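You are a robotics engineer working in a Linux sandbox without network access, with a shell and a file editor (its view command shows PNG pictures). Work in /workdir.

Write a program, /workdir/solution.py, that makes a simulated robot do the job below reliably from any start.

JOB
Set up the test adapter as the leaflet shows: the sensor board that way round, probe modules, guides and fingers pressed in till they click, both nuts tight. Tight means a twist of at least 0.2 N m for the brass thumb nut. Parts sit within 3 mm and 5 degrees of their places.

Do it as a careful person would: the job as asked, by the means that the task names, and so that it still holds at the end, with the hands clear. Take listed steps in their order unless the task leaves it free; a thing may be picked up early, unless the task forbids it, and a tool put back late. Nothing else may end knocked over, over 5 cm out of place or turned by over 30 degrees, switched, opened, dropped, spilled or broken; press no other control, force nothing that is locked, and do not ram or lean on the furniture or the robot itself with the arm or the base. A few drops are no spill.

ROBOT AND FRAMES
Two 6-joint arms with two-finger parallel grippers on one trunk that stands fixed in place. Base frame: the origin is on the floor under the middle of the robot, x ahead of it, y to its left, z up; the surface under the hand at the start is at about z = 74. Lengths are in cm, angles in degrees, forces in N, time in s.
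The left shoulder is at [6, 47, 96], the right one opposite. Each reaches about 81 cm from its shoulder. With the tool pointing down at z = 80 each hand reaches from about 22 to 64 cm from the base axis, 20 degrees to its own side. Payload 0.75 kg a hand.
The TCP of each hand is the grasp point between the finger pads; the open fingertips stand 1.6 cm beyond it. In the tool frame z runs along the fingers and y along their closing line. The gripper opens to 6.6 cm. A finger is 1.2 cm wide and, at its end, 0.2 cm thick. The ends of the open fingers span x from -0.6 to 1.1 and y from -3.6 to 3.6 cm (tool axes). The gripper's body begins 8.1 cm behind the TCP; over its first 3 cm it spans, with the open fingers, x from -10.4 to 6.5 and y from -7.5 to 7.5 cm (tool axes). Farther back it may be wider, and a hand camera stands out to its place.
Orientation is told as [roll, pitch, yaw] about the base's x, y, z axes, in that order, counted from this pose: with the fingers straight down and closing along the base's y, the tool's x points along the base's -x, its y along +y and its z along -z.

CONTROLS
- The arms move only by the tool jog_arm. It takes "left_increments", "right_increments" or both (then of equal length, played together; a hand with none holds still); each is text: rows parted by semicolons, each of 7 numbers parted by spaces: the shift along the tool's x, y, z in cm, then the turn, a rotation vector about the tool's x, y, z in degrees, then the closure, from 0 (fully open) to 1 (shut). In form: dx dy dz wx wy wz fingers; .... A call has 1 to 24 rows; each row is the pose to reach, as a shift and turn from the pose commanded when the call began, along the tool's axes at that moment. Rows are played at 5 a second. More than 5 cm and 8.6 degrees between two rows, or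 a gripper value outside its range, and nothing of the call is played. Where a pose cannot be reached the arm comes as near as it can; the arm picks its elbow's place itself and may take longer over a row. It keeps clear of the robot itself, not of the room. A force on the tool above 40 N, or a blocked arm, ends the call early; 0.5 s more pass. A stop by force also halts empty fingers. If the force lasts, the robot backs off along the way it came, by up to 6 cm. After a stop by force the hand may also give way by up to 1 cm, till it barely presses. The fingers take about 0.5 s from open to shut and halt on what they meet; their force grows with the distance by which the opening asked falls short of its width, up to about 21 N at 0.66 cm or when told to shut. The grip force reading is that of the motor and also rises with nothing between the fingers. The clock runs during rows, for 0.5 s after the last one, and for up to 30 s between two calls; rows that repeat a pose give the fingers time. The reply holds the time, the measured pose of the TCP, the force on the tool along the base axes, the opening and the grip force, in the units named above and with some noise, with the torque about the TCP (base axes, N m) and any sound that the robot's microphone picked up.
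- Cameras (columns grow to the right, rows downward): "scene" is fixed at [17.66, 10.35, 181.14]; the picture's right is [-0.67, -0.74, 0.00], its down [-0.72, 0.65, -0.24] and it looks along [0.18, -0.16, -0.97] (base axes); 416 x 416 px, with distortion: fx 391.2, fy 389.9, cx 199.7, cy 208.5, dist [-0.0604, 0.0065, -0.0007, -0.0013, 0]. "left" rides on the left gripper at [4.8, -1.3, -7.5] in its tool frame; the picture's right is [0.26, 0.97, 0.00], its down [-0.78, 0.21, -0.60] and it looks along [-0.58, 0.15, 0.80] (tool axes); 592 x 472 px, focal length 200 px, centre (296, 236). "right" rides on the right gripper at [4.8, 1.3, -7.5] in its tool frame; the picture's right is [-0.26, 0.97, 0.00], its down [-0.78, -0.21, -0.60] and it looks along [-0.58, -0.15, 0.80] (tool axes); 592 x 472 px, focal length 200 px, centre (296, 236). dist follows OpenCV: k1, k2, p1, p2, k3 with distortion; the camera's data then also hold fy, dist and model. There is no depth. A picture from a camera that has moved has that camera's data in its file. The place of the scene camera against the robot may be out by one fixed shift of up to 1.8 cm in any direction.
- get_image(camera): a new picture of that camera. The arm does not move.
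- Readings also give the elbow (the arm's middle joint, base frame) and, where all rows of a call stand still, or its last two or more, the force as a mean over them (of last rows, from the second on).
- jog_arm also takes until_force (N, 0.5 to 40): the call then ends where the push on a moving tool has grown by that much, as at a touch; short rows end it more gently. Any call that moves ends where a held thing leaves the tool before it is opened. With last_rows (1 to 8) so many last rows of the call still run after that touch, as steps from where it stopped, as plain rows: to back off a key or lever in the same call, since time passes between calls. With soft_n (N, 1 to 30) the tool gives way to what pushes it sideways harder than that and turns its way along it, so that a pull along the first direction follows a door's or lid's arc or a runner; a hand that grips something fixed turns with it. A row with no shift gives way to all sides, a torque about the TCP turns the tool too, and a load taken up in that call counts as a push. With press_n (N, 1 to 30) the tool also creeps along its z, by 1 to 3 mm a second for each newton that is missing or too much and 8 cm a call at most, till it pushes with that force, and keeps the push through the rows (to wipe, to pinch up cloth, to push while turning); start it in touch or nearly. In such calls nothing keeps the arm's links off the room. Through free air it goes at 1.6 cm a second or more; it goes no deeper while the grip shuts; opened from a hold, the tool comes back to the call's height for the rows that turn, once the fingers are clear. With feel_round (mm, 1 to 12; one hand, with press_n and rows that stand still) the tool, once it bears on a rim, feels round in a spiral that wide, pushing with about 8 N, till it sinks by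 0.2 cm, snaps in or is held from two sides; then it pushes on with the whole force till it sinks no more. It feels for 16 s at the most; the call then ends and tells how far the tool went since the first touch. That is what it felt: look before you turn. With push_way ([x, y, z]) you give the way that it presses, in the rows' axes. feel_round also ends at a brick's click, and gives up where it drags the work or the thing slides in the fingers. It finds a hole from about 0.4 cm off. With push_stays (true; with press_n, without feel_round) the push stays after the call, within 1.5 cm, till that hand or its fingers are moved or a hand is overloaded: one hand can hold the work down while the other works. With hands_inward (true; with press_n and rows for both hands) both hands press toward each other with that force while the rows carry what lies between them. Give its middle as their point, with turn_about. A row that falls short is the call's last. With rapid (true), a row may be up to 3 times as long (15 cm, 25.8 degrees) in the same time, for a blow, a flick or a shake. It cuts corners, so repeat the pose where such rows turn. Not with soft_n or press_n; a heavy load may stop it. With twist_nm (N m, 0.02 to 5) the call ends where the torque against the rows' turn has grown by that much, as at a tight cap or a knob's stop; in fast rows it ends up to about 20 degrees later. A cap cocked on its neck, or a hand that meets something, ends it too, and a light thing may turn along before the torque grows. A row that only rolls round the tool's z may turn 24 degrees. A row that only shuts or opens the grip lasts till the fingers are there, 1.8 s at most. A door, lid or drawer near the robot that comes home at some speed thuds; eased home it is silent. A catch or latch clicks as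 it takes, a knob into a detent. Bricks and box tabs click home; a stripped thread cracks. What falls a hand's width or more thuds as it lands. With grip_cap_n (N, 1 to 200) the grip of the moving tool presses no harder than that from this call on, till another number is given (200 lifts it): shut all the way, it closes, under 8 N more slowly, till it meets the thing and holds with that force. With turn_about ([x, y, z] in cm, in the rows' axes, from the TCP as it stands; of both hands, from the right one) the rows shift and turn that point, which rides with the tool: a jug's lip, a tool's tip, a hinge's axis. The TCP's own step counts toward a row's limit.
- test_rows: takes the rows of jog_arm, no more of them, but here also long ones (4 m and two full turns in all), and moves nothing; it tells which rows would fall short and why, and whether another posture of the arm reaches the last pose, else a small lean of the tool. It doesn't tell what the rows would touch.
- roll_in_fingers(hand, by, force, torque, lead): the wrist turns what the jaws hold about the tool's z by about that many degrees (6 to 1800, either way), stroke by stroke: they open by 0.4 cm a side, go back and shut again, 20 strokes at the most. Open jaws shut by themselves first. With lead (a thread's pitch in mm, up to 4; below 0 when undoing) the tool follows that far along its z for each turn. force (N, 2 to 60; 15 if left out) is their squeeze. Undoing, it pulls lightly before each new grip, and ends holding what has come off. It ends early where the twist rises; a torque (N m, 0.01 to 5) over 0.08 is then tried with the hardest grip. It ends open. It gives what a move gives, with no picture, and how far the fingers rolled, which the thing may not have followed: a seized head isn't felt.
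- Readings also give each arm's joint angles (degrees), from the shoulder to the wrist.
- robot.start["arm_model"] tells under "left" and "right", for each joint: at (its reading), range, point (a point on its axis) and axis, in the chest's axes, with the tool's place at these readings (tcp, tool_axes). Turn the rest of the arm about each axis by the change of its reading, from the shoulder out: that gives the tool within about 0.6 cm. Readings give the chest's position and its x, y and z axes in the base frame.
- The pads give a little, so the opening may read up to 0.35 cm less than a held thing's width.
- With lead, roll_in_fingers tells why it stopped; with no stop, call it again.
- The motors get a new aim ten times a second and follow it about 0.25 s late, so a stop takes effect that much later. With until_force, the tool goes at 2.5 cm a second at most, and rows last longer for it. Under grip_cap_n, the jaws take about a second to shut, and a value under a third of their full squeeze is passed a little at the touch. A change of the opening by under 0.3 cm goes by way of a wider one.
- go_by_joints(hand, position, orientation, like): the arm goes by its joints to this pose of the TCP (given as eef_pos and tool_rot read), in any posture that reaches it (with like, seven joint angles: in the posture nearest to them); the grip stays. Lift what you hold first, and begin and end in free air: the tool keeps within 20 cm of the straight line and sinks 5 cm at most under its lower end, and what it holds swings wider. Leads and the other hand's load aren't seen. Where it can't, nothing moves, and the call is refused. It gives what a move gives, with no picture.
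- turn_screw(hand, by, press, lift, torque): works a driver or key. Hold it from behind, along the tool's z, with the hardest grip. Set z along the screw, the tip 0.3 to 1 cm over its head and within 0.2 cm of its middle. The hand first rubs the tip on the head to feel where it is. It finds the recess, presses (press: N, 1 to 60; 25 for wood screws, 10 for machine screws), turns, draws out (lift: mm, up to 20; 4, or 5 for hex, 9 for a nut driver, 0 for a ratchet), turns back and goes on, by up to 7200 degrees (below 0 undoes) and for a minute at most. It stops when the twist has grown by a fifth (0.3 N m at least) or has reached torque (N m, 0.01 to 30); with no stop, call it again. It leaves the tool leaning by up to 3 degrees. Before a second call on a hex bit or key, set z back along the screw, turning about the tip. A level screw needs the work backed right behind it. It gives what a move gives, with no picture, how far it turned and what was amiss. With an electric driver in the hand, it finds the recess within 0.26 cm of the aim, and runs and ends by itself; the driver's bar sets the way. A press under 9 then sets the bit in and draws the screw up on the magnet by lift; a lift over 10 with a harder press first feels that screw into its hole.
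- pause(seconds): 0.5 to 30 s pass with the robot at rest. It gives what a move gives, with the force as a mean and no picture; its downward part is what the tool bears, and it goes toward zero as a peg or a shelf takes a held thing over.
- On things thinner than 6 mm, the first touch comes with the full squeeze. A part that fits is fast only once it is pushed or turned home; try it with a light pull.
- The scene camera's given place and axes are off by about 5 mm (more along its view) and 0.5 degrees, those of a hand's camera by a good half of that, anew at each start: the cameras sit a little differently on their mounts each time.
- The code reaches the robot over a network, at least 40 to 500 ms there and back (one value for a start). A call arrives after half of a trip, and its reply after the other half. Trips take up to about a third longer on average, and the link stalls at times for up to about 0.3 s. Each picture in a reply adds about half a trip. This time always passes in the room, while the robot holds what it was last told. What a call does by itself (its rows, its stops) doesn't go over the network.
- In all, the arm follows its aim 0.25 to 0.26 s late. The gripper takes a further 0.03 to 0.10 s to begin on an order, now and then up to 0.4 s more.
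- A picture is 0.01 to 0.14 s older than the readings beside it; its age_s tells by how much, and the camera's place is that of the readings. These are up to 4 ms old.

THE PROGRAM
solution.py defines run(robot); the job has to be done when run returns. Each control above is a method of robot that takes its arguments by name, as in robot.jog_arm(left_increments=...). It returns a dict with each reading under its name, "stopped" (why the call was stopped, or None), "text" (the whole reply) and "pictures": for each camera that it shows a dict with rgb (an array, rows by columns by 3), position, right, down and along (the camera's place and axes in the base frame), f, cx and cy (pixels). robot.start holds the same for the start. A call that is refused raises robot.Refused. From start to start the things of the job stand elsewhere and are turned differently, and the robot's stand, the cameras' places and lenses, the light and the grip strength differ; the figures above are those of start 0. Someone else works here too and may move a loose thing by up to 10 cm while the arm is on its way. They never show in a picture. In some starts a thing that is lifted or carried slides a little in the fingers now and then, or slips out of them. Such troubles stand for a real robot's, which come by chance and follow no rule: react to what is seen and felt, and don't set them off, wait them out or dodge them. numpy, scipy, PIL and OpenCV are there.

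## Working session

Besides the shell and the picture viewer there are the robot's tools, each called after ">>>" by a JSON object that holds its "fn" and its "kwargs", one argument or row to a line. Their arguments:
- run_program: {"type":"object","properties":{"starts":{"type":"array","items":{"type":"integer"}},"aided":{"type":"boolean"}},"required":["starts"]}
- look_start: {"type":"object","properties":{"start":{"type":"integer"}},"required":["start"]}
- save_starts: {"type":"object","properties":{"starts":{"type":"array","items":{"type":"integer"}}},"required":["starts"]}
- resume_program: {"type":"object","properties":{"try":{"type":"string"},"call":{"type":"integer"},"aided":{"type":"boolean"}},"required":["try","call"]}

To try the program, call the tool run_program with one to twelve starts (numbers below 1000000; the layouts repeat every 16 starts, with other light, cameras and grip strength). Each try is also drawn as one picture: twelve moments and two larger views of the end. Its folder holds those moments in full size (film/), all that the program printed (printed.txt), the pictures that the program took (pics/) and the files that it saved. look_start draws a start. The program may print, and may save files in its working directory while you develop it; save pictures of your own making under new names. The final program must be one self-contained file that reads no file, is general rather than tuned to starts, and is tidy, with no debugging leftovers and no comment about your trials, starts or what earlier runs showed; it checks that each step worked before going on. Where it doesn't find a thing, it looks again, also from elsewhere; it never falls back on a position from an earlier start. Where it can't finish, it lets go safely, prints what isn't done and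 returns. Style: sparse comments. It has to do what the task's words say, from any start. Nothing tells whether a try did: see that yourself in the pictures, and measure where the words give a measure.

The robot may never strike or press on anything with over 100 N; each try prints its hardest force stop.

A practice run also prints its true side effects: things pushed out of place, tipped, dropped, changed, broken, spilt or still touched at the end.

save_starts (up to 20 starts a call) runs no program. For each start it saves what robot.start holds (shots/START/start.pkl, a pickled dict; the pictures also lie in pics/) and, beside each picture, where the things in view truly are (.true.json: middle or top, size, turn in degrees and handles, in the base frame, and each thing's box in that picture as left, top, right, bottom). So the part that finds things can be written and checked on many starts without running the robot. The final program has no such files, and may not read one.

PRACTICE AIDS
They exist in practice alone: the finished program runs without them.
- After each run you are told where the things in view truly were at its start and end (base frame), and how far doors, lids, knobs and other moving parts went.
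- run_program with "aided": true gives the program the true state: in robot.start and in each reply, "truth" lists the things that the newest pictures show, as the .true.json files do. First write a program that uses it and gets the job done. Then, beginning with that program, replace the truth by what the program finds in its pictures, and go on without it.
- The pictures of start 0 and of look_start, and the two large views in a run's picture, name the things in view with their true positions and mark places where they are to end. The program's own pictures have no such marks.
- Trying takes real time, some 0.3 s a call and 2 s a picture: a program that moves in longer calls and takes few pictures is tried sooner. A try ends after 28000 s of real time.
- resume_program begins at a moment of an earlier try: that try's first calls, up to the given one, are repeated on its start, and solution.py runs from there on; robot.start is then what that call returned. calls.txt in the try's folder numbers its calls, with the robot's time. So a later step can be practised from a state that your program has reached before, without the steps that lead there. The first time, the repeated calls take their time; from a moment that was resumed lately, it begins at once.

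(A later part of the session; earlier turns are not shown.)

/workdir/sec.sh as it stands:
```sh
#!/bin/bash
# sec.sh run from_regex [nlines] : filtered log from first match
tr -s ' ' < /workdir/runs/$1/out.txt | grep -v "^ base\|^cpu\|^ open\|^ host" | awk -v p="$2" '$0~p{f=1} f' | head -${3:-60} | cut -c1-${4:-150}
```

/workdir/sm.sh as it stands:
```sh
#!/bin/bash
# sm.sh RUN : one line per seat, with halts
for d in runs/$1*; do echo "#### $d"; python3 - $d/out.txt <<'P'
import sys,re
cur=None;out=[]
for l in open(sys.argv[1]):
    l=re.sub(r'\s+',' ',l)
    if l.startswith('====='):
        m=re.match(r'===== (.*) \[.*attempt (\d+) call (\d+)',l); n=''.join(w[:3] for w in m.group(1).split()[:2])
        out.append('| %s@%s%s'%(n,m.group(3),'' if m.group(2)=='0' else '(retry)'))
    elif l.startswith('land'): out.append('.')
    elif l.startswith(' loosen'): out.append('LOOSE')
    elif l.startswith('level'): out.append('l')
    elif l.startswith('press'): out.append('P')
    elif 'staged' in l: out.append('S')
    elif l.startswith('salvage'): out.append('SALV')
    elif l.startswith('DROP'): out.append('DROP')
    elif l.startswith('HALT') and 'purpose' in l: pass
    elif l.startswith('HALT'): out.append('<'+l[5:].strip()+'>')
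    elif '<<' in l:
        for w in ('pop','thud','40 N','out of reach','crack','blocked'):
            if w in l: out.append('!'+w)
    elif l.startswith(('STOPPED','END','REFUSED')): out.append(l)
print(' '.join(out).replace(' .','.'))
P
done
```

>>> {"fn": "run_program", "kwargs": {
  "starts": [322,330,412,413,414,415,416,417,418,419,420,421],
  "aided": true
}}

```text
start 322: the program ran to its end; ended at 354 s after 191 calls; force stops 0; side effects: none; picture: runs/061_start322/film.png
truly, at the start (base frame, cm): white board carrier middle [39.7, 23.4, 75.8], turned -61.0 degrees; green sensor board middle [47.4, 27.7, 76.0], turned -61.0 degrees; brown bridge bar middle [54.3, 31.6, 75.7], turned -61.0 degrees; short black sleeve middle [49.9, -11.7, 74.9], turned -71.0 degrees; tall silver sleeve middle [40.1, -2.9, 75.5], turned -79.0 degrees; short black sleeve middle [45.7, 6.2, 74.9], turned -89.0 degrees; tall silver sleeve middle [57.3, -20.6, 75.5], turned -90.0 degrees; red probe module middle [39.8, -21.6, 76.1], turned -111.0 degrees; blue probe module middle [36.4, -30.6, 76.1], turned -111.0 degrees; yellow probe module middle [45.2, -23.6, 76.1], turned -111.0 degrees; yellow probe module middle [43.5, -28.1, 76.1], turned -111.0 degrees; red probe module middle [38.1, -26.1, 76.1], turned -111.0 degrees; blue probe module middle [34.7, -35.0, 76.1], turned -111.0 degrees; black board guide middle [41.9, -32.6, 75.7], turned -111.0 degrees; brass thumb nut middle [55.5, -31.5, 74.7], turned -77.0 degrees; black board guide middle [40.2, -37.1, 75.7], turned -111.0 degrees
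truly, at the end (base frame, cm): white board carrier middle [39.7, 23.4, 75.8], turned -61.0 degrees; green sensor board middle [47.4, 27.7, 76.0], turned -61.0 degrees; brown bridge bar middle [54.3, 31.6, 75.7], turned -61.0 degrees; short black sleeve middle [49.9, -11.7, 74.9], turned -71.0 degrees; tall silver sleeve middle [40.1, -2.9, 75.5], turned -79.0 degrees; short black sleeve middle [45.7, 6.2, 74.9], turned -89.0 degrees; tall silver sleeve middle [57.3, -20.6, 75.5], turned -90.0 degrees; red probe module middle [58.5, 0.5, 77.2], turned -88.0 degrees; blue probe module middle [58.5, -1.3, 77.1], turned -92.0 degrees; yellow probe module middle [58.5, -3.2, 77.1], turned 89.0 degrees; yellow probe module middle [58.5, -5.1, 77.1], turned 90.0 degrees; red probe module middle [38.0, -26.1, 76.1], turned -110.0 degrees; blue probe module middle [34.6, -35.1, 76.1], turned -110.0 degrees; black board guide middle [41.7, -32.6, 75.7], turned -111.0 degrees; brass thumb nut middle [55.5, -31.5, 74.7], turned -77.0 degrees; black board guide middle [40.1, -37.1, 75.7], turned -111.0 degrees
yellow probe module: dropped on purpose

start 330: the program ran to its end; ended at 1368 s after 683 calls; force stops 0; side effects: none; picture: runs/061_start330/film.png
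truly, at the start (base frame, cm): white board carrier middle [39.8, 25.3, 75.8], turned -84.0 degrees; green sensor board middle [48.6, 26.2, 76.0], turned -84.0 degrees; brown bridge bar middle [56.4, 27.0, 75.7], turned -84.0 degrees; short black sleeve middle [53.6, 11.4, 74.9], turned -74.0 degrees; tall silver sleeve middle [46.6, 8.5, 75.5], turned -115.0 degrees; short black sleeve middle [54.2, -18.9, 74.9], turned -79.0 degrees; tall silver sleeve middle [51.4, -1.8, 75.5], turned -90.0 degrees; red probe module middle [37.3, -28.1, 76.1], turned -59.0 degrees; blue probe module middle [42.1, -36.4, 76.1], turned -59.0 degrees; yellow probe module middle [42.3, -25.2, 76.1], turned -59.0 degrees; yellow probe module middle [44.7, -29.3, 76.1], turned -59.0 degrees; red probe module middle [39.7, -32.3, 76.1], turned -59.0 degrees; blue probe module middle [44.6, -40.5, 76.1], turned -59.0 degrees; black board guide middle [47.1, -33.4, 75.7], turned -59.0 degrees; brass thumb nut middle [75.1, -31.2, 74.7], turned -112.0 degrees; black board guide middle [49.6, -37.6, 75.7], turned -59.0 degrees
truly, at the end (base frame, cm): white board carrier middle [58.5, -4.3, 78.6], turned 90.0 degrees; green sensor board middle [58.5, -4.3, 79.6], turned -90.0 degrees; brown bridge bar middle [56.4, 27.0, 75.7], turned -84.0 degrees; short black sleeve middle [58.5, 5.3, 77.1], turned -74.0 degrees; tall silver sleeve middle [58.5, 5.3, 80.3], turned -107.0 degrees; tall silver sleeve middle [58.5, -13.7, 80.3], turned -167.0 degrees; black board guide middle [58.5, 2.6, 79.3], turned -90.0 degrees; brass thumb nut middle [75.1, -31.2, 74.7], turned -112.0 degrees; black board guide middle [58.5, -11.1, 79.3], turned 90.0 degrees; brass thumb nut middle [58.9, -44.8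, 74.7], turned -87.0 degrees; white pressure finger middle [61.8, -22.0, 77.1], turned -68.0 degrees; white pressure finger middle [63.5, -26.2, 77.1], turned -68.0 degrees; orange pressure finger middle [65.2, -30.4, 77.8], turned -68.0 degrees; deep black tote middle [21.0, -86.9, 95.9], turned -90.0 degrees; parts holder middle [43.3, -32.9, 74.6], turned -58.0 degrees
red probe module: dropped on purpose
red probe module: the right hand fell short
red probe module: the right hand fell short
red probe module: no grip gets at the red probe module
red probe module: no grip gets at the red probe module
red probe module: no grip gets at the red probe module
guide: dropped on purpose
sensor board: stopped in row 13 (left hand): the held thing left the tool
tall sleeve: no finger gets to the tall sleeve

start 412: the program ran to its end; ended at 1917 s after 925 calls; force stops 0; side effects: none; picture: runs/061_start412/film.png
truly, at the start (base frame, cm): white board carrier middle [38.5, 23.4, 75.8], turned -65.0 degrees; green sensor board middle [46.4, 27.2, 76.0], turned -65.0 degrees; brown bridge bar middle [53.6, 30.5, 75.7], turned -65.0 degrees; short black sleeve middle [50.4, -7.0, 74.9], turned -94.0 degrees; tall silver sleeve middle [41.5, 5.5, 75.5], turned -73.0 degrees; short black sleeve middle [50.5, 0.3, 74.9], turned -66.0 degrees; tall silver sleeve middle [39.4, -1.7, 75.5], turned -80.0 degrees; red probe module middle [35.7, -24.6, 76.1], turned -68.0 degrees; blue probe module middle [39.3, -33.5, 76.1], turned -68.0 degrees; yellow probe module middle [41.1, -22.5, 76.1], turned -68.0 degrees; yellow probe module middle [42.9, -26.9, 76.1], turned -68.0 degrees; red probe module middle [37.5, -29.1, 76.1], turned -68.0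 degrees; blue probe module middle [41.0, -38.0, 76.1], turned -68.0 degrees; black board guide middle [44.6, -31.4, 75.7], turned -68.0 degrees; brass thumb nut middle [75.7, -38.5, 74.7], turned -122.0 degrees; black board guide middle [46.4, -35.8, 75.7], turned -68.0 degrees
truly, at the end (base frame, cm): white board carrier middle [58.5, -4.2, 78.6], turned 90.0 degrees; green sensor board middle [58.5, -4.3, 79.6], turned -90.0 degrees; brown bridge bar middle [58.5, -4.2, 82.3], turned -90.0 degrees; tall silver sleeve middle [58.5, 5.3, 80.3], turned -61.0 degrees; black board guide middle [58.5, 2.6, 79.3], turned -90.0 degrees; brass thumb nut middle [58.5, 5.3, 83.5], turned -141.0 degrees; brass thumb nut middle [58.5, -13.7, 83.5], turned -97.0 degrees; white pressure finger middle [58.5, 0.0, 81.6], turned -130.0 degrees; white pressure finger middle [58.5, -8.4, 81.6], turned -95.0 degrees; orange pressure finger middle [58.5, -4.2, 82.3], turned -101.0 degrees; deep black tote middle [21.0, -86.9, 95.9], turned -90.0 degrees; parts holder middle [40.8, -30.5, 74.6], turned -67.0 degrees; plate rest middle [46.1, 27.0, 74.6], turned -65.0 degrees
red probe module: stopped in row 6 (right hand): the held thing left the tool
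red probe module: the right hand fell short
carrier: stopped in row 18 (left hand): the held thing left the tool

start 413: the program ran to its end; ended at 2034 s after 956 calls; force stops 0; side effects: none; picture: runs/061_start413/film.png
truly, at the start (base frame, cm): white board carrier middle [47.3, 30.6, 75.8], turned -94.0 degrees; green sensor board middle [56.1, 30.1, 76.0], turned -94.0 degrees; brown bridge bar middle [64.0, 29.6, 75.7], turned -94.0 degrees; short black sleeve middle [46.4, 1.1, 74.9], turned -56.0 degrees; tall silver sleeve middle [46.2, 8.4, 75.5], turned -90.0 degrees; short black sleeve middle [48.1, -3.9, 74.9], turned -117.0 degrees; tall silver sleeve middle [50.1, -12.1, 75.5], turned -126.0 degrees; red probe module middle [34.1, -28.4, 76.1], turned -55.0 degrees; blue probe module middle [39.6, -36.2, 76.1], turned -55.0 degrees; yellow probe module middle [38.8, -25.0, 76.1], turned -55.0 degrees; yellow probe module middle [41.6, -28.9, 76.1], turned -55.0 degrees; red probe module middle [36.9, -32.3, 76.1], turned -55.0 degrees; blue probe module middle [42.4, -40.1, 76.1], turned -55.0 degrees; black board guide middle [44.4, -32.8, 75.7], turned -55.0 degrees; brass thumb nut middle [63.6, -37.7, 74.7], turned -86.0 degrees; black board guide middle [47.1, -36.8, 75.7], turned -55.0 degrees
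truly, at the end (base frame, cm): white board carrier middle [58.5, -4.2, 78.6], turned -90.0 degrees; green sensor board middle [58.5, -4.2, 79.6], turned -90.0 degrees; brown bridge bar middle [58.5, -4.2, 82.3], turned -90.0 degrees; tall silver sleeve middle [58.5, 5.2, 80.3], turned -90.0 degrees; black board guide middle [58.5, 2.7, 79.3], turned 90.0 degrees; brass thumb nut middle [58.5, 5.3, 83.5], turned -97.0 degrees; brass thumb nut middle [58.5, -13.7, 83.5], turned -90.0 degrees; white pressure finger middle [58.5, 0.0, 81.6], turned -42.0 degrees; white pressure finger middle [58.5, -8.4, 81.6], turned -54.0 degrees; orange pressure finger middle [58.5, -4.2, 82.3], turned -54.0 degrees; deep black tote middle [21.0, -86.9, 95.9], turned -90.0 degrees; parts holder middle [40.6, -32.7, 74.6], turned -54.0 degrees
red probe module: the red probe module does not go home
red probe module: the red probe module is not where it was
guide: the guide is not where it was

start 414: the program ran to its end; ended at 2177 s after 948 calls; force stops 0; side effects: none; picture: runs/061_start414/film.png
truly, at the start (base frame, cm): white board carrier middle [42.8, 18.9, 75.8], turned -66.0 degrees; green sensor board middle [50.9, 22.4, 76.0], turned -66.0 degrees; brown bridge bar middle [58.1, 25.6, 75.7], turned -66.0 degrees; short black sleeve middle [44.1, -1.3, 74.9], turned -95.0 degrees; tall silver sleeve middle [42.6, -5.0, 75.5], turned -103.0 degrees; short black sleeve middle [49.2, -13.0, 74.9], turned -84.0 degrees; tall silver sleeve middle [47.2, -18.5, 75.5], turned -58.0 degrees; red probe module middle [36.0, -28.7, 76.1], turned -58.0 degrees; blue probe module middle [41.1, -36.8, 76.1], turned -58.0 degrees; yellow probe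 module middle [40.9, -25.6, 76.1], turned -58.0 degrees; yellow probe module middle [43.4, -29.6, 76.1], turned -58.0 degrees; red probe module middle [38.5, -32.7, 76.1], turned -58.0 degrees; blue probe module middle [43.6, -40.9, 76.1], turned -58.0 degrees; black board guide middle [46.0, -33.7, 75.7], turned -58.0 degrees; brass thumb nut middle [63.3, -38.0, 74.7], turned -109.0 degrees; black board guide middle [48.5, -37.8, 75.7], turned -58.0 degrees
truly, at the end (base frame, cm): white board carrier middle [58.5, -4.2, 78.6], turned -90.0 degrees; green sensor board middle [58.5, -4.1, 79.6], turned -90.0 degrees; brown bridge bar middle [58.5, -4.3, 82.3], turned -90.0 degrees; tall silver sleeve middle [58.5, 5.3, 80.3], turned -91.0 degrees; black board guide middle [58.5, 2.7, 79.3], turned -91.0 degrees; brass thumb nut middle [58.5, -13.7, 83.5], turned -101.0 degrees; black board guide middle [58.5, -11.0, 79.3], turned -90.0 degrees; brass thumb nut middle [58.5, 5.3, 83.5], turned -168.0 degrees; white pressure finger middle [58.5, -0.1, 81.6], turned -102.0 degrees; white pressure finger middle [58.5, -8.5, 81.6], turned -77.0 degrees; orange pressure finger middle [58.5, -4.3, 82.3], turned -71.0 degrees; deep black tote middle [21.0, -86.9, 95.9], turned -90.0 degrees; parts holder middle [42.0, -33.3, 74.6], turned -58.0 degrees
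blue probe module: the blue probe module has slid round in the fingers

start 415: the program ran to its end; ended at 2070 s after 1083 calls; force stops 0; side effects: none; picture: runs/061_start415/film.png
truly, at the start (base frame, cm): white board carrier middle [40.6, 30.3, 75.8], turned -127.0 degrees; green sensor board middle [47.7, 25.1, 76.0], turned -127.0 degrees; brown bridge bar middle [54.0, 20.3, 75.7], turned -127.0 degrees; short black sleeve middle [42.7, -1.6, 74.9], turned -112.0 degrees; tall silver sleeve middle [41.9, 4.4, 75.5], turned -59.0 degrees; short black sleeve middle [46.6, -5.8, 74.9], turned -118.0 degrees; tall silver sleeve middle [50.9, -3.2, 75.5], turned -83.0 degrees; red probe module middle [47.2, -19.3, 76.1], turned -122.0 degrees; blue probe module middle [42.2, -27.4, 76.1], turned -122.0 degrees; yellow probe module middle [52.2, -22.3, 76.1], turned -122.0 degrees; yellow probe module middle [49.6, -26.4, 76.1], turned -122.0 degrees; red probe module middle [44.7, -23.3, 76.1], turned -122.0 degrees; blue probe module middle [39.7, -31.5, 76.1], turned -122.0 degrees; black board guide middle [47.1, -30.5, 75.7], turned -122.0 degrees; brass thumb nut middle [67.0, -40.6, 74.7], turned -102.0 degrees; black board guide middle [44.6, -34.6, 75.7], turned -122.0 degrees
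truly, at the end (base frame, cm): white board carrier middle [58.5, -4.2, 78.6], turned -90.0 degrees; green sensor board middle [49.7, 19.8, 76.6], turned -128.0 degrees; brown bridge bar middle [54.0, 20.3, 75.7], turned -127.0 degrees; short black sleeve middle [58.5, 5.3, 77.1], turned -100.0 degrees; tall silver sleeve middle [41.9, 4.4, 75.5], turned -59.0 degrees; tall silver sleeve middle [50.9, -3.2, 75.5], turned -83.0 degrees; blue probe module middle [58.5, -1.4, 77.2], turned -89.0 degrees; yellow probe module middle [58.4, -3.3, 77.1], turned -91.0 degrees; yellow probe module middle [58.5, -5.2, 77.2], turned 89.0 degrees; red probe module middle [58.5, -7.1, 77.1], turned -91.0 degrees; blue probe module middle [58.5, -9.0, 77.1], turned -91.0 degrees; black board guide middle [58.5, 2.7, 79.3], turned -91.0 degrees; brass thumb nut middle [67.0, -40.6, 74.7], turned -102.0 degrees; black board guide middle [58.5, -11.0, 79.3], turned -89.0 degrees; brass thumb nut middle [53.1, -45.4, 74.7], turned -68.0 degrees; white pressure finger middle [63.6, -20.5, 77.1], turned -102.0 degrees
carrier: stopped in row 9 (left hand): the held thing left the tool
sensor board: stopped in row 18 (left hand): the held thing left the tool
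sensor board: the sensor board is nowhere to be seen
sensor board: the sensor board is nowhere to be seen
sensor board: the sensor board is nowhere to be seen
sensor board: the sensor board is nowhere to be seen
sensor board: the sensor board is nowhere to be seen
sensor board: the sensor board is nowhere to be seen
sensor board: the sensor board is nowhere to be seen
sensor board: the sensor board is nowhere to be seen
sensor board: the sensor board is nowhere to be seen
sensor board: the sensor board is nowhere to be seen
sensor board: the sensor board is nowhere to be seen
STOPPED the sensor board could not be fitted

start 416: the program ran to its end; ended at 1767 s after 917 calls; force stops 0; side effects: none; picture: runs/061_start416/film.png
truly, at the start (base frame, cm): white board carrier middle [38.7, 26.1, 75.8], turned -106.0 degrees; green sensor board middle [47.1, 23.7, 76.0], turned -106.0 degrees; brown bridge bar middle [54.7, 21.5, 75.7], turned -106.0 degrees; short black sleeve middle [43.7, -11.7, 74.9], turned -129.0 degrees; tall silver sleeve middle [43.5, -0.1, 75.5], turned -101.0 degrees; short black sleeve middle [50.0, 2.5, 74.9], turned -61.0 degrees; tall silver sleeve middle [39.8, -7.6, 75.5], turned -73.0 degrees; red probe module middle [46.1, -18.8, 76.1], turned -107.0 degrees; blue probe module middle [43.3, -28.0, 76.1], turned -107.0 degrees; yellow probe module middle [51.6, -20.5, 76.1], turned -107.0 degrees; yellow probe module middle [50.3, -25.1, 76.1], turned -107.0 degrees; red probe module middle [44.7, -23.4, 76.1], turned -107.0 degrees; blue probe module middle [41.9, -32.6, 76.1], turned -107.0 degrees; black board guide middle [48.9, -29.7, 75.7], turned -107.0 degrees; brass thumb nut middle [62.6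, -40.3, 74.7], turned -94.0 degrees; black board guide middle [47.5, -34.3, 75.7], turned -107.0 degrees
truly, at the end (base frame, cm): white board carrier middle [58.5, -4.2, 78.6], turned -90.0 degrees; green sensor board middle [58.5, -4.2, 79.6], turned -90.0 degrees; brown bridge bar middle [58.5, -4.2, 82.3], turned -90.0 degrees; tall silver sleeve middle [58.5, 5.3, 80.3], turned -115.0 degrees; black board guide middle [58.5, 2.7, 79.3], turned -91.0 degrees; brass thumb nut middle [58.5, -13.7, 83.5], turned -101.0 degrees; brass thumb nut middle [58.5, 5.3, 83.5], turned -137.0 degrees; white pressure finger middle [58.5, 0.0, 81.6], turned -65.0 degrees; white pressure finger middle [58.5, -8.4, 81.6], turned -92.0 degrees; orange pressure finger middle [58.5, -4.2, 82.3], turned -100.0 degrees; deep black tote middle [21.0, -86.9, 95.9], turned -90.0 degrees

start 417: the program ran to its end; ended at 1798 s after 960 calls; force stops 0; side effects: none; picture: runs/061_start417/film.png
truly, at the start (base frame, cm): white board carrier middle [42.4, 26.4, 75.8], turned -72.0 degrees; green sensor board middle [50.8, 29.2, 76.0], turned -72.0 degrees; brown bridge bar middle [58.3, 31.7, 75.7], turned -72.0 degrees; short black sleeve middle [43.1, -0.3, 74.9], turned -94.0 degrees; tall silver sleeve middle [44.1, 4.3, 75.5], turned -103.0 degrees; short black sleeve middle [49.7, -2.2, 74.9], turned -84.0 degrees; tall silver sleeve middle [43.5, -12.8, 75.5], turned -51.0 degrees; red probe module middle [48.3, -26.5, 76.1], turned -124.0 degrees; blue probe module middle [42.9, -34.4, 76.1], turned -124.0 degrees; yellow probe module middle [53.1, -29.7, 76.1], turned -124.0 degrees; yellow probe module middle [50.4, -33.7, 76.1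], turned -124.0 degrees; red probe module middle [45.6, -30.4, 76.1], turned -124.0 degrees; blue probe module middle [40.2, -38.4, 76.1], turned -124.0 degrees; black board guide middle [47.7, -37.7, 75.7], turned -124.0 degrees; brass thumb nut middle [64.0, -37.1, 74.7], turned -87.0 degrees; black board guide middle [44.9, -41.6, 75.7], turned -124.0 degrees
truly, at the end (base frame, cm): white board carrier middle [58.5, -4.2, 78.6], turned 90.0 degrees; green sensor board middle [58.5, -4.1, 79.6], turned -90.0 degrees; brown bridge bar middle [58.5, -4.2, 82.3], turned 90.0 degrees; tall silver sleeve middle [58.6, 5.3, 80.3], turned -105.0 degrees; black board guide middle [58.5, 2.7, 79.3], turned -91.0 degrees; brass thumb nut middle [58.5, 5.3, 83.5], turned -140.0 degrees; brass thumb nut middle [58.5, -13.7, 83.5], turned -113.0 degrees; white pressure finger middle [58.5, 0.0, 81.6], turned -91.0 degrees; white pressure finger middle [58.5, -8.4, 81.6], turned -65.0 degrees; orange pressure finger middle [58.5, -4.2, 82.3], turned -70.0 degrees; deep black tote middle [21.0, -86.9, 95.9], turned -90.0 degrees; parts holder middle [46.4, -34.4, 74.6], turned -123.0 degrees
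tall sleeve: the tall sleeve is not where it was

start 418: the program ran to its end; ended at 1920 s after 960 calls; force stops 0; side effects: none; picture: runs/061_start418/film.png
truly, at the start (base frame, cm): white board carrier middle [39.7, 23.4, 75.8], turned -61.0 degrees; green sensor board middle [47.4, 27.7, 76.0], turned -61.0 degrees; brown bridge bar middle [54.3, 31.6, 75.7], turned -61.0 degrees; short black sleeve middle [49.9, -11.7, 74.9], turned -71.0 degrees; tall silver sleeve middle [40.1, -2.9, 75.5], turned -79.0 degrees; short black sleeve middle [45.7, 6.2, 74.9], turned -89.0 degrees; tall silver sleeve middle [57.3, -20.7, 75.5], turned -90.0 degrees; red probe module middle [39.8, -21.6, 76.1], turned -111.0 degrees; blue probe module middle [36.4, -30.6, 76.1], turned -111.0 degrees; yellow probe module middle [45.2, -23.6, 76.1], turned -111.0 degrees; yellow probe module middle [43.5, -28.1, 76.1], turned -111.0 degrees; red probe module middle [38.1, -26.1, 76.1], turned -111.0 degrees; blue probe module middle [34.7, -35.1, 76.1], turned -111.0 degrees; black board guide middle [41.8, -32.6, 75.7], turned -111.0 degrees; brass thumb nut middle [55.5, -31.5, 74.7], turned -77.0 degrees; black board guide middle [40.2, -37.1, 75.7], turned -111.0 degrees
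truly, at the end (base frame, cm): white board carrier middle [58.5, -4.2, 78.6], turned 90.0 degrees; green sensor board middle [58.5, -4.2, 79.6], turned -90.0 degrees; brown bridge bar middle [58.5, -4.3, 82.3], turned 90.0 degrees; tall silver sleeve middle [58.5, 5.3, 80.3], turned -57.0 degrees; black board guide middle [58.5, 2.7, 79.3], turned -91.0 degrees; brass thumb nut middle [58.5, 5.3, 83.5], turned -98.0 degrees; brass thumb nut middle [58.5, -13.7, 83.5], turned -139.0 degrees; white pressure finger middle [58.5, -0.1, 81.6], turned -68.0 degrees; white pressure finger middle [58.5, -8.5, 81.6], turned -77.0 degrees; orange pressure finger middle [58.5, -4.3, 82.4], turned -71.0 degrees; deep black tote middle [21.0, -86.9, 95.9], turned -90.0 degrees; parts holder middle [39.9, -29.5, 74.6], turned -110.0 degrees; plate rest middle [47.2, 27.5, 74.6], turned -60.0 degrees
red probe module: the red probe module has slid round in the fingers
tall sleeve: the tall sleeve is not where it was
nut: the nut needs another grip

start 419: the program ran to its end; ended at 1997 s after 837 calls; force stops 0; side effects: none; picture: runs/061_start419/film.png
truly, at the start (base frame, cm): white board carrier middle [47.9, 32.5, 75.8], turned -107.0 degrees; green sensor board middle [56.3, 29.9, 76.0], turned -107.0 degrees; brown bridge bar middle [63.9, 27.6, 75.7], turned -107.0 degrees; short black sleeve middle [42.8, -10.3, 74.9], turned -90.0 degrees; tall silver sleeve middle [50.6, -0.1, 75.5], turned -89.0 degrees; short black sleeve middle [44.1, -3.5, 74.9], turned -127.0 degrees; tall silver sleeve middle [39.4, -6.0, 75.5], turned -61.0 degrees; red probe module middle [45.5, -27.3, 76.1], turned -94.0 degrees; blue probe module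 middle [44.8, -36.8, 76.1], turned -94.0 degrees; yellow probe module middle [51.2, -27.7, 76.1], turned -94.0 degrees; yellow probe module middle [50.9, -32.5, 76.1], turned -94.0 degrees; red probe module middle [45.1, -32.1, 76.1], turned -94.0 degrees; blue probe module middle [44.4, -41.6, 76.1], turned -94.0 degrees; black board guide middle [50.6, -37.2, 75.7], turned -94.0 degrees; brass thumb nut middle [70.6, -35.9, 74.7], turned -65.0 degrees; black board guide middle [50.2, -42.0, 75.7], turned -94.0 degrees
truly, at the end (base frame, cm): white board carrier middle [58.5, -4.2, 78.6], turned -90.0 degrees; green sensor board middle [58.5, -4.1, 79.6], turned -90.0 degrees; brown bridge bar middle [58.6, -4.2, 82.3], turned -90.0 degrees; tall silver sleeve middle [58.5, 5.3, 80.3], turned -89.0 degrees; black board guide middle [58.5, 2.7, 79.3], turned -91.0 degrees; brass thumb nut middle [58.5, 5.3, 83.5], turned -96.0 degrees; brass thumb nut middle [58.5, -13.7, 83.5], turned -64.0 degrees; white pressure finger middle [58.6, 0.0, 81.6], turned -53.0 degrees; white pressure finger middle [58.5, -8.4, 81.6], turned -54.0 degrees; orange pressure finger middle [58.5, -4.2, 82.4], turned -53.0 degrees; deep black tote middle [21.0, -86.9, 95.9], turned -90.0 degrees; parts holder middle [47.5, -35.0, 74.6], turned -94.0 degrees

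start 420: the program ran to its end; ended at 1931 s after 915 calls; force stops 0; side effects: none; picture: runs/061_start420/film.png
truly, at the start (base frame, cm): white board carrier middle [50.4, 26.3, 75.8], turned -98.0 degrees; green sensor board middle [59.1, 25.2, 76.0], turned -98.0 degrees; brown bridge bar middle [66.9, 24.1, 75.7], turned -98.0 degrees; short black sleeve middle [46.4, 4.3, 74.9], turned -74.0 degrees; tall silver sleeve middle [57.6, 12.0, 75.5], turned -126.0 degrees; short black sleeve middle [50.5, -8.8, 74.9], turned -120.0 degrees; tall silver sleeve middle [43.8, -13.9, 75.5], turned -85.0 degrees; red probe module middle [41.9, -20.2, 76.1], turned -118.0 degrees; blue probe module middle [37.3, -28.7, 76.1], turned -118.0 degrees; yellow probe module middle [47.0, -23.0, 76.1], turned -118.0 degrees; yellow probe module middle [44.7, -27.2, 76.1], turned -118.0 degrees; red probe module middle [39.6, -24.4, 76.1], turned -118.0 degrees; blue probe module middle [35.1, -32.9, 76.1], turned -118.0 degrees; black board guide middle [42.4, -31.4, 75.7], turned -118.0 degrees; brass thumb nut middle [58.3, -29.0, 74.7], turned -77.0 degrees; black board guide middle [40.2, -35.6, 75.7], turned -118.0 degrees
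truly, at the end (base frame, cm): white board carrier middle [58.6, -4.2, 78.6], turned -90.0 degrees; green sensor board middle [58.6, -4.1, 79.6], turned -90.0 degrees; brown bridge bar middle [58.5, -4.3, 82.3], turned -90.0 degrees; tall silver sleeve middle [58.6, 5.3, 80.3], turned -138.0 degrees; black board guide middle [58.6, 2.7, 79.3], turned -90.0 degrees; brass thumb nut middle [58.5, 5.3, 83.5], turned -86.0 degrees; brass thumb nut middle [58.5, -13.7, 83.5], turned -109.0 degrees; white pressure finger middle [58.5, -0.1, 81.6], turned -93.0 degrees; white pressure finger middle [58.5, -8.5, 81.6], turned -77.0 degrees; orange pressure finger middle [58.5, -4.3, 82.3], turned -72.0 degrees; deep black tote middle [21.0, -86.9, 95.9], turned -90.0 degrees; parts holder middle [40.9, -28.1, 74.6], turned -119.0 degrees

start 421: the program ran to its end; ended at 1790 s after 855 calls; force stops 0; side effects: none; picture: runs/061_start421/film.png
truly, at the start (base frame, cm): white board carrier middle [42.9, 24.2, 75.8], turned -97.0 degrees; green sensor board middle [51.7, 23.2, 76.0], turned -97.0 degrees; brown bridge bar middle [59.5, 22.2, 75.7], turned -97.0 degrees; short black sleeve middle [49.5, 0.9, 74.9], turned -66.0 degrees; tall silver sleeve middle [51.5, 9.3, 75.5], turned -123.0 degrees; short black sleeve middle [45.2, -0.1, 74.9], turned -88.0 degrees; tall silver sleeve middle [46.7, -12.9, 75.5], turned -58.0 degrees; red probe module middle [43.8, -21.7, 76.1], turned -119.0 degrees; blue probe module middle [39.1, -30.1, 76.1], turned -119.0 degrees; yellow probe module middle [48.9, -24.5, 76.1], turned -119.0 degrees; yellow probe module middle [46.5, -28.7, 76.1], turned -119.0 degrees; red probe module middle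 [41.5, -25.9, 76.1], turned -119.0 degrees; blue probe module middle [36.8, -34.2, 76.1], turned -119.0 degrees; black board guide middle [44.2, -32.9, 75.7], turned -119.0 degrees; brass thumb nut middle [67.5, -37.2, 74.7], turned -120.0 degrees; black board guide middle [41.9, -37.1, 75.7], turned -119.0 degrees
truly, at the end (base frame, cm): white board carrier middle [58.5, -4.3, 78.6], turned -90.0 degrees; green sensor board middle [58.5, -4.3, 79.6], turned -90.0 degrees; brown bridge bar middle [58.5, -4.2, 82.3], turned -90.0 degrees; tall silver sleeve middle [58.5, 5.3, 80.3], turned -121.0 degrees; black board guide middle [58.5, 2.6, 79.3], turned -91.0 degrees; brass thumb nut middle [58.5, 5.3, 83.5], turned -160.0 degrees; brass thumb nut middle [58.5, -13.7, 83.5], turned -64.0 degrees; white pressure finger middle [58.5, 0.0, 81.6], turned -90.0 degrees; white pressure finger middle [58.5, -8.4, 81.6], turned -73.0 degrees; orange pressure finger middle [58.5, -4.2, 82.4], turned -54.0 degrees; deep black tote middle [21.0, -86.9, 95.9], turned -90.0 degrees; parts holder middle [42.8, -29.6, 74.6], turned -119.0 degrees
short sleeve: the short sleeve is not where it was
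```

```bash
cd /workdir; ./sm.sh 061; ./sec.sh 061_start415 "===== sensor board" 70 200
```

```text
#### runs/061_start322
| redpro@34. | blupro@72. | yelpro@101 DROP | yelpro@113(retry). | yelpro@155. END calls 191 
#### runs/061_start330
| redpro@49. | blupro@77. | yelpro@109. | yelpro@140. | redpro@166 DROP | redpro@177(retry) S !out of reach <the right hand fell short> | redpro@188(retry) S !out of reach <the right hand fell short> | redpro@193(retry) <no grip gets at the red probe module> | redpro@196(retry) <no grip gets at the red probe module> | redpro@204(retry) <no grip gets at the red probe module> | redpro@212(retry) SALV S. | blupro@292. | shosle@327. | shosle@354. | car@386. l | gui@420. | gui@452 S DROP | gui@467(retry) S. !pop LOOSE P | senboa@556 <stopped in row 13 (left hand): the held thing left the tool> | senboa@568(retry). | talsle@603. P <no finger gets to the tall sleeve> | talsle@630(retry). | talsle@654. END calls 683 
#### runs/061_start412
| redpro@26 <stopped in row 6 (right hand): the held thing left the tool> | redpro@35(retry) S !out of reach !out of reach <the right hand fell short> | redpro@64(retry). | blupro@95. | yelpro@128.. | yelpro@167. | redpro@199. | blupro@230. | shosle@264. | shosle@291. | car@327 <stopped in row 18 (left hand): the held thing left the tool> | car@338(retry). l | gui@381. | gui@410 S. | senboa@449. | talsle@474. | talsle@501.. | bar@537. l l l | nut@568. | nut@683. | whifin@844. | orafin@868. | whifin@896. END calls 925 
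#### runs/061_start413
| redpro@33. <the red probe module does not go home> | redpro@73(retry) <the red probe module is not where it was> | redpro@86(retry). | blupro@125. | yelpro@152. | yelpro@178. | redpro@207. | blupro@235. | shosle@266. | shosle@297. | car@325. l | gui@363. | gui@396 S <the guide is not where it was> | gui@422(retry) S. | senboa@476. | talsle@503. | talsle@531. | bar@560 S. l | nut@607. | nut@729. | whifin@874. | orafin@898. | whifin@929. END calls 956 
#### runs/061_start414
| redpro@29. | blupro@59 <the blue probe module has slid round in the fingers> | blupro@72(retry). | yelpro@119. | yelpro@153. | redpro@179. | blupro@210. | shosle@243. | shosle@271. | car@297. l | gui@329. | gui@354 S. !pop LOOSE P | senboa@425. | talsle@448.. | talsle@479. | bar@507 S... l | nut@567. | nut@699. | whifin@866. | orafin@891. | whifin@920. END calls 948 
#### runs/061_start415
| redpro@43. | blupro@74. | yelpro@103. | yelpro@135. | redpro@163. | blupro@195. | shosle@221. | shosle@247. | car@275 <stopped in row 9 (left hand): the held thing left the tool> | car@289(retry). l | gui@320. LOOSE !pop | secgui@357 P | secgui@371 P | gui@385 S. | senboa@430 <stopped in row 18 (left hand): the held thing left the tool> | senboa@440(retry) <the sensor board is nowhere to be seen> | senboa@496(retry) <the sensor board is nowhere to be seen> | senboa@552(retry) <the sensor board is nowhere to be seen> | senboa@611(retry) <the sensor board is nowhere to be seen> | senboa@667(retry) <the sensor board is nowhere to be seen> | senboa@726(retry) <the sensor board is nowhere to be seen> | senboa@785(retry) <the sensor board is nowhere to be seen> | senboa@844(retry) <the sensor board is nowhere to be seen> | senboa@900(retry) <the sensor board is nowhere to be seen> | senboa@959(retry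) <the sensor board is nowhere to be seen> | senboa@1015(retry) <the sensor board is nowhere to be seen> STOPPED the sensor board could not be fitted  END calls 1083 
#### runs/061_start416
| redpro@48. | blupro@80. | yelpro@107. | yelpro@138. | redpro@167. | blupro@197. | shosle@227. | shosle@254. | car@282. l | gui@317. | gui@343 S. | senboa@383. | talsle@406. | talsle@436. | bar@460 S... l P | nut@534. | nut@649. | whifin@810. LOOSE !pop P | orafin@862. | whifin@890. END calls 917 
#### runs/061_start417
| redpro@28. | blupro@63. | yelpro@95. | yelpro@126. | redpro@153. | blupro@179. | shosle@212. | shosle@236. | car@266.. l | gui@319. | gui@348 S. | senboa@390. | talsle@411 <the tall sleeve is not where it was> | talsle@416(retry). | talsle@450. | bar@478 S. l | nut@525. | nut@658.. | whifin@834. | orafin@863. | whifin@903. LOOSE !pop P END calls 960 
#### runs/061_start418
| redpro@51 <the red probe module has slid round in the fingers> | redpro@66(retry). | blupro@116. | yelpro@146. | yelpro@179. | redpro@210. | blupro@242. | shosle@273. | shosle@300. | car@329.. l | gui@370. | gui@395 S. | senboa@437. | talsle@462. | talsle@486 <the tall sleeve is not where it was> | talsle@491(retry). | bar@525 S. l | nut@572 <the nut needs another grip> | nut@577(retry). | nut@697. | whifin@878. | orafin@905. | whifin@932. END calls 960 
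#### runs/061_start419
| redpro@25. | blupro@58. | yelpro@92. | yelpro@120. | redpro@151. | blupro@177. | shosle@203. | shosle@230. | car@256. l | gui@291. | gui@315 S. | senboa@354. | talsle@376.. | talsle@413. | bar@441 S. l | nut@486. | nut@603. | whifin@760. | orafin@783. | whifin@811. END calls 837 
#### runs/061_start420
| redpro@36. | blupro@73. | yelpro@104. | yelpro@130. | redpro@163. | blupro@193. | shosle@224. | shosle@254. | car@289. l | gui@322. | gui@356 S. !pop P | senboa@414. | talsle@440. | talsle@470.. | bar@509 S. l | nut@558. | nut@685. | whifin@823. | orafin@855. | whifin@885. END calls 915 
#### runs/061_start421
| redpro@29. LOOSE | blupro@69. | yelpro@105. | yelpro@134. | redpro@165. | blupro@194. | shosle@227. | shosle@254 <the short sleeve is not where it was> | shosle@260(retry). | car@293. l | gui@322. | gui@351 S. | senboa@396. | talsle@425. | talsle@456. | bar@480. l | nut@507. | nut@626. | whifin@774. | orafin@802. | whifin@828. END calls 855 
===== sensor board [0. 0. 2.6] attempt 0 call 430
plan sensor board direct 3.83 ('left', -38.6, 43)
go left [47.22 25.78 81.57] floor 81.0 least 1.00 wanted 0.90 16
sight sensor board share 0.76 n 156 tint 0.76 [ 0.12 0.04 -0.03 0.07 -0.08 0.02] #103
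 hover [0.14 0.01 1.95] slant 0.20 3.5
grip 3.66 of 3.84 [ 0.12 0.1 -0.07 0.25 -0.37 0.66]
 held 0.62 0.62 n 106 [-0.07 -0.03 -0.06 0.68 -1.86 0.96] 3.66 #104
go left [58.05 -3.59 84.24] floor 86.0 least 1.17 wanted 1.00 32
 << 440 jog_arm stopped in row 18 (left hand): the held thing left the tool; the commanded pose is now the measured one stopped in row 18 (left hand): the held thing left the tool; the commanded pose 
HALT stopped in row 18 (left hand): the held thing left the tool
===== sensor board [0. 0. 2.6] attempt 1 call 440
go left [49.68 16.83 88.02] floor 81.0 least 1.00 wanted 0.90 15
 cand sensor board 0 [44.6 19.07 74. ] yaw -117 score 0.55 share 0.44 n 39
 cand sensor board 0 [44.6 19.19 75.2 ] yaw -119 score 0.55 share 0.26 n 19
 spot 0.99 (0, array([44.87, 19.14, 76.34])) #105 TRUE [49.7, 19.8, 76.6] y-128 t17
go left [41. 17. 88.02] floor 81.0 least 1.00 wanted 0.90 7
 cand sensor board 0 [55.28 21.5 76.17] yaw 58 score 0.57 share 0.51 n 16
 spot 1.08 (0, array([55.96, 20.77, 76.66])) #106 TRUE [49.7, 19.8, 76.6] y-128 t17
go left [50.06 7.03 88.02] floor 81.0 least 1.00 wanted 0.90 13
 cand sensor board 0 [45.8 15.67 74. ] yaw -47 score 0.57 share 0.39 n 12
 cand sensor board 0 [45.32 18.61 75.2 ] yaw -96 score 0.57 share 0.41 n 9
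 cand sensor board 0 [45.32 18.49 74. ] yaw -95 score 0.56 share 0.27 n 5
 spot 0.98 (0, array([44.59, 18.17, 75.54])) #107 TRUE [49.7, 19.8, 76.6] y-128 t17
go left [49.25 26.52 88.02] floor 81.0 least 1.00 wanted 0.90 12
 spot 0.00 #108 TRUE [49.7, 19.8, 76.6] y-128 t17
go left [56.49 16.71 88.02] floor 81.0 least 1.00 wanted 0.90 11
 cand sensor board 0 [49.68 19.85 75.2 ] yaw -37 score 0.67 share 0.84 n 76
 cand sensor board 0 [50.4 26.39 75.2 ] yaw -150 score 0.60 share 0.30 n 11
 spot 1.51 (0, array([49.1 , 19.22, 76.33])) #109 TRUE [49.7, 19.8, 76.6] y-128 t17
go left [46.76 23.18 91.02] floor 81.0 least 1.00 wanted 0.90 11
 spot 0.00 #110 TRUE [49.7, 19.8, 76.6] y-128 t17
go left [46.7 9.06 88.02] floor 81.0 least 1.00 wanted 0.90 8
 cand sensor board 0 [43.78 19.6 74. ] yaw 49 score 0.56 share 0.43 n 20
 spot 0.99 (0, array([45.31, 18.93, 74.35])) #111 TRUE [49.7, 19.8, 76.6] y-128 t17
go left [47.79 28.48 88.02] floor 81.0 least 1.00 wanted 0.90 9
 spot 0.00 #112 TRUE [49.7, 19.8, 76.6] y-128 t17
go left [61.7 24.39 88.02] floor 81.0 least 1.00 wanted 0.90 14
 spot 0.00 #113 TRUE [49.7, 19.8, 76.6] y-128 t17
go left [32.69 23.05 88.02] floor 81.0 least 1.00 wanted 0.90 18
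 cand sensor board 0 [49.28 19.86 75.2 ] yaw -8 score 0.66 share 0.55 n 35
 spot 1.21 (0, array([49.19, 19.47, 76.29])) #114 TRUE [49.7, 19.8, 76.6] y-128 t17
go left [46.52 23.66 91.02] floor 81.0 least 1.00 wanted 0.90 8
 cand sensor board 0 [49.39 20.54 75.2 ] yaw -58 score 0.58 share 0.83 n 97
 spot 1.41 (0, array([49.1 , 19.24, 76.18])) #115 TRUE [49.7, 19.8, 76.6] y-128 t17
go left [33.59 1.3 88.02] floor 81.0 least 1.00 wanted 0.90 12
 spot 0.00 #116 TRUE [49.7, 19.8, 76.6] y-128 t17
go left [ 24. 56. 100.] floor 81.0 least 1.00 wanted 0.90 23
go right [ 46.49 -13.95 87.99] floor 81.0 least 1.00 wanted 0.90 20
 spot 0.00 #117 TRUE [49.7, 19.8, 76.6] y-128 t17
go right [ 32.55 -24.98 87.99] floor 81.0 least 1.00 wanted 0.90 11
 spot 0.00 #118 TRUE [49.7, 19.8, 76.6] y-128 t17
go right [ 47.6 -32.28 87.99] floor 81.0 least 1.00 wanted 0.90 9
 spot 0.00 #119 TRUE [49.7, 19.8, 76.6] y-128 t17
go right [ 63.21 -37.79 87.99] floor 81.0 least 1.00 wanted 0.90 12
 spot 0.00 #120 TRUE [49.7, 19.8, 76.6] y-128 t17
go right [ 41.91 -49.18 87.99] floor 81.0 least 1.00 wanted 0.90 15
 spot 0.00 #121 TRUE [49.7, 19.8, 76.6] y-128 t17
HALT the sensor board is nowhere to be seen
===== sensor board [0. 0. 2.6] attempt 2 call 496
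go right [ 24. -56. 100.] floor 81.0 least 1.00 wanted 0.90 10
go left [49.68 16.83 88.02] floor 81.0 least 1.00 wanted 0.90 20
 cand sensor board 0 [49.4 19.67 75.2 ] yaw -34 score 0.75 share 0.77 n 123
 cand sensor board 0 [44.3 19.85 75.2 ] yaw -123 score 0.58 share 0.54 n 43
 cand sensor board 0 [44.6 19.07 74. ] yaw -117 score 0.56 share 0.40 n 23
 spot 1.52 (0, array([49.11, 19.29, 76.18])) #122 TRUE [49.7, 19.8, 76.6] y-128 t17
go left [46.76 23.24 91.02] floor 81.0 least 1.00 wanted 0.90 6
 spot 0.00 #123 TRUE [49.7, 19.8, 76.6] y-128 t17
go left [41. 17. 88.02] floor 81.0 least 1.00 wanted 0.90 6
 cand sensor board 0 [55.28 21.32 76.17] yaw 59 score 0.55 share 0.55 n 12
 spot 1.10 (0, array([55.76, 21.24, 76.67])) #124 TRUE [49.7, 19.8, 76.6] y-128 t17
```

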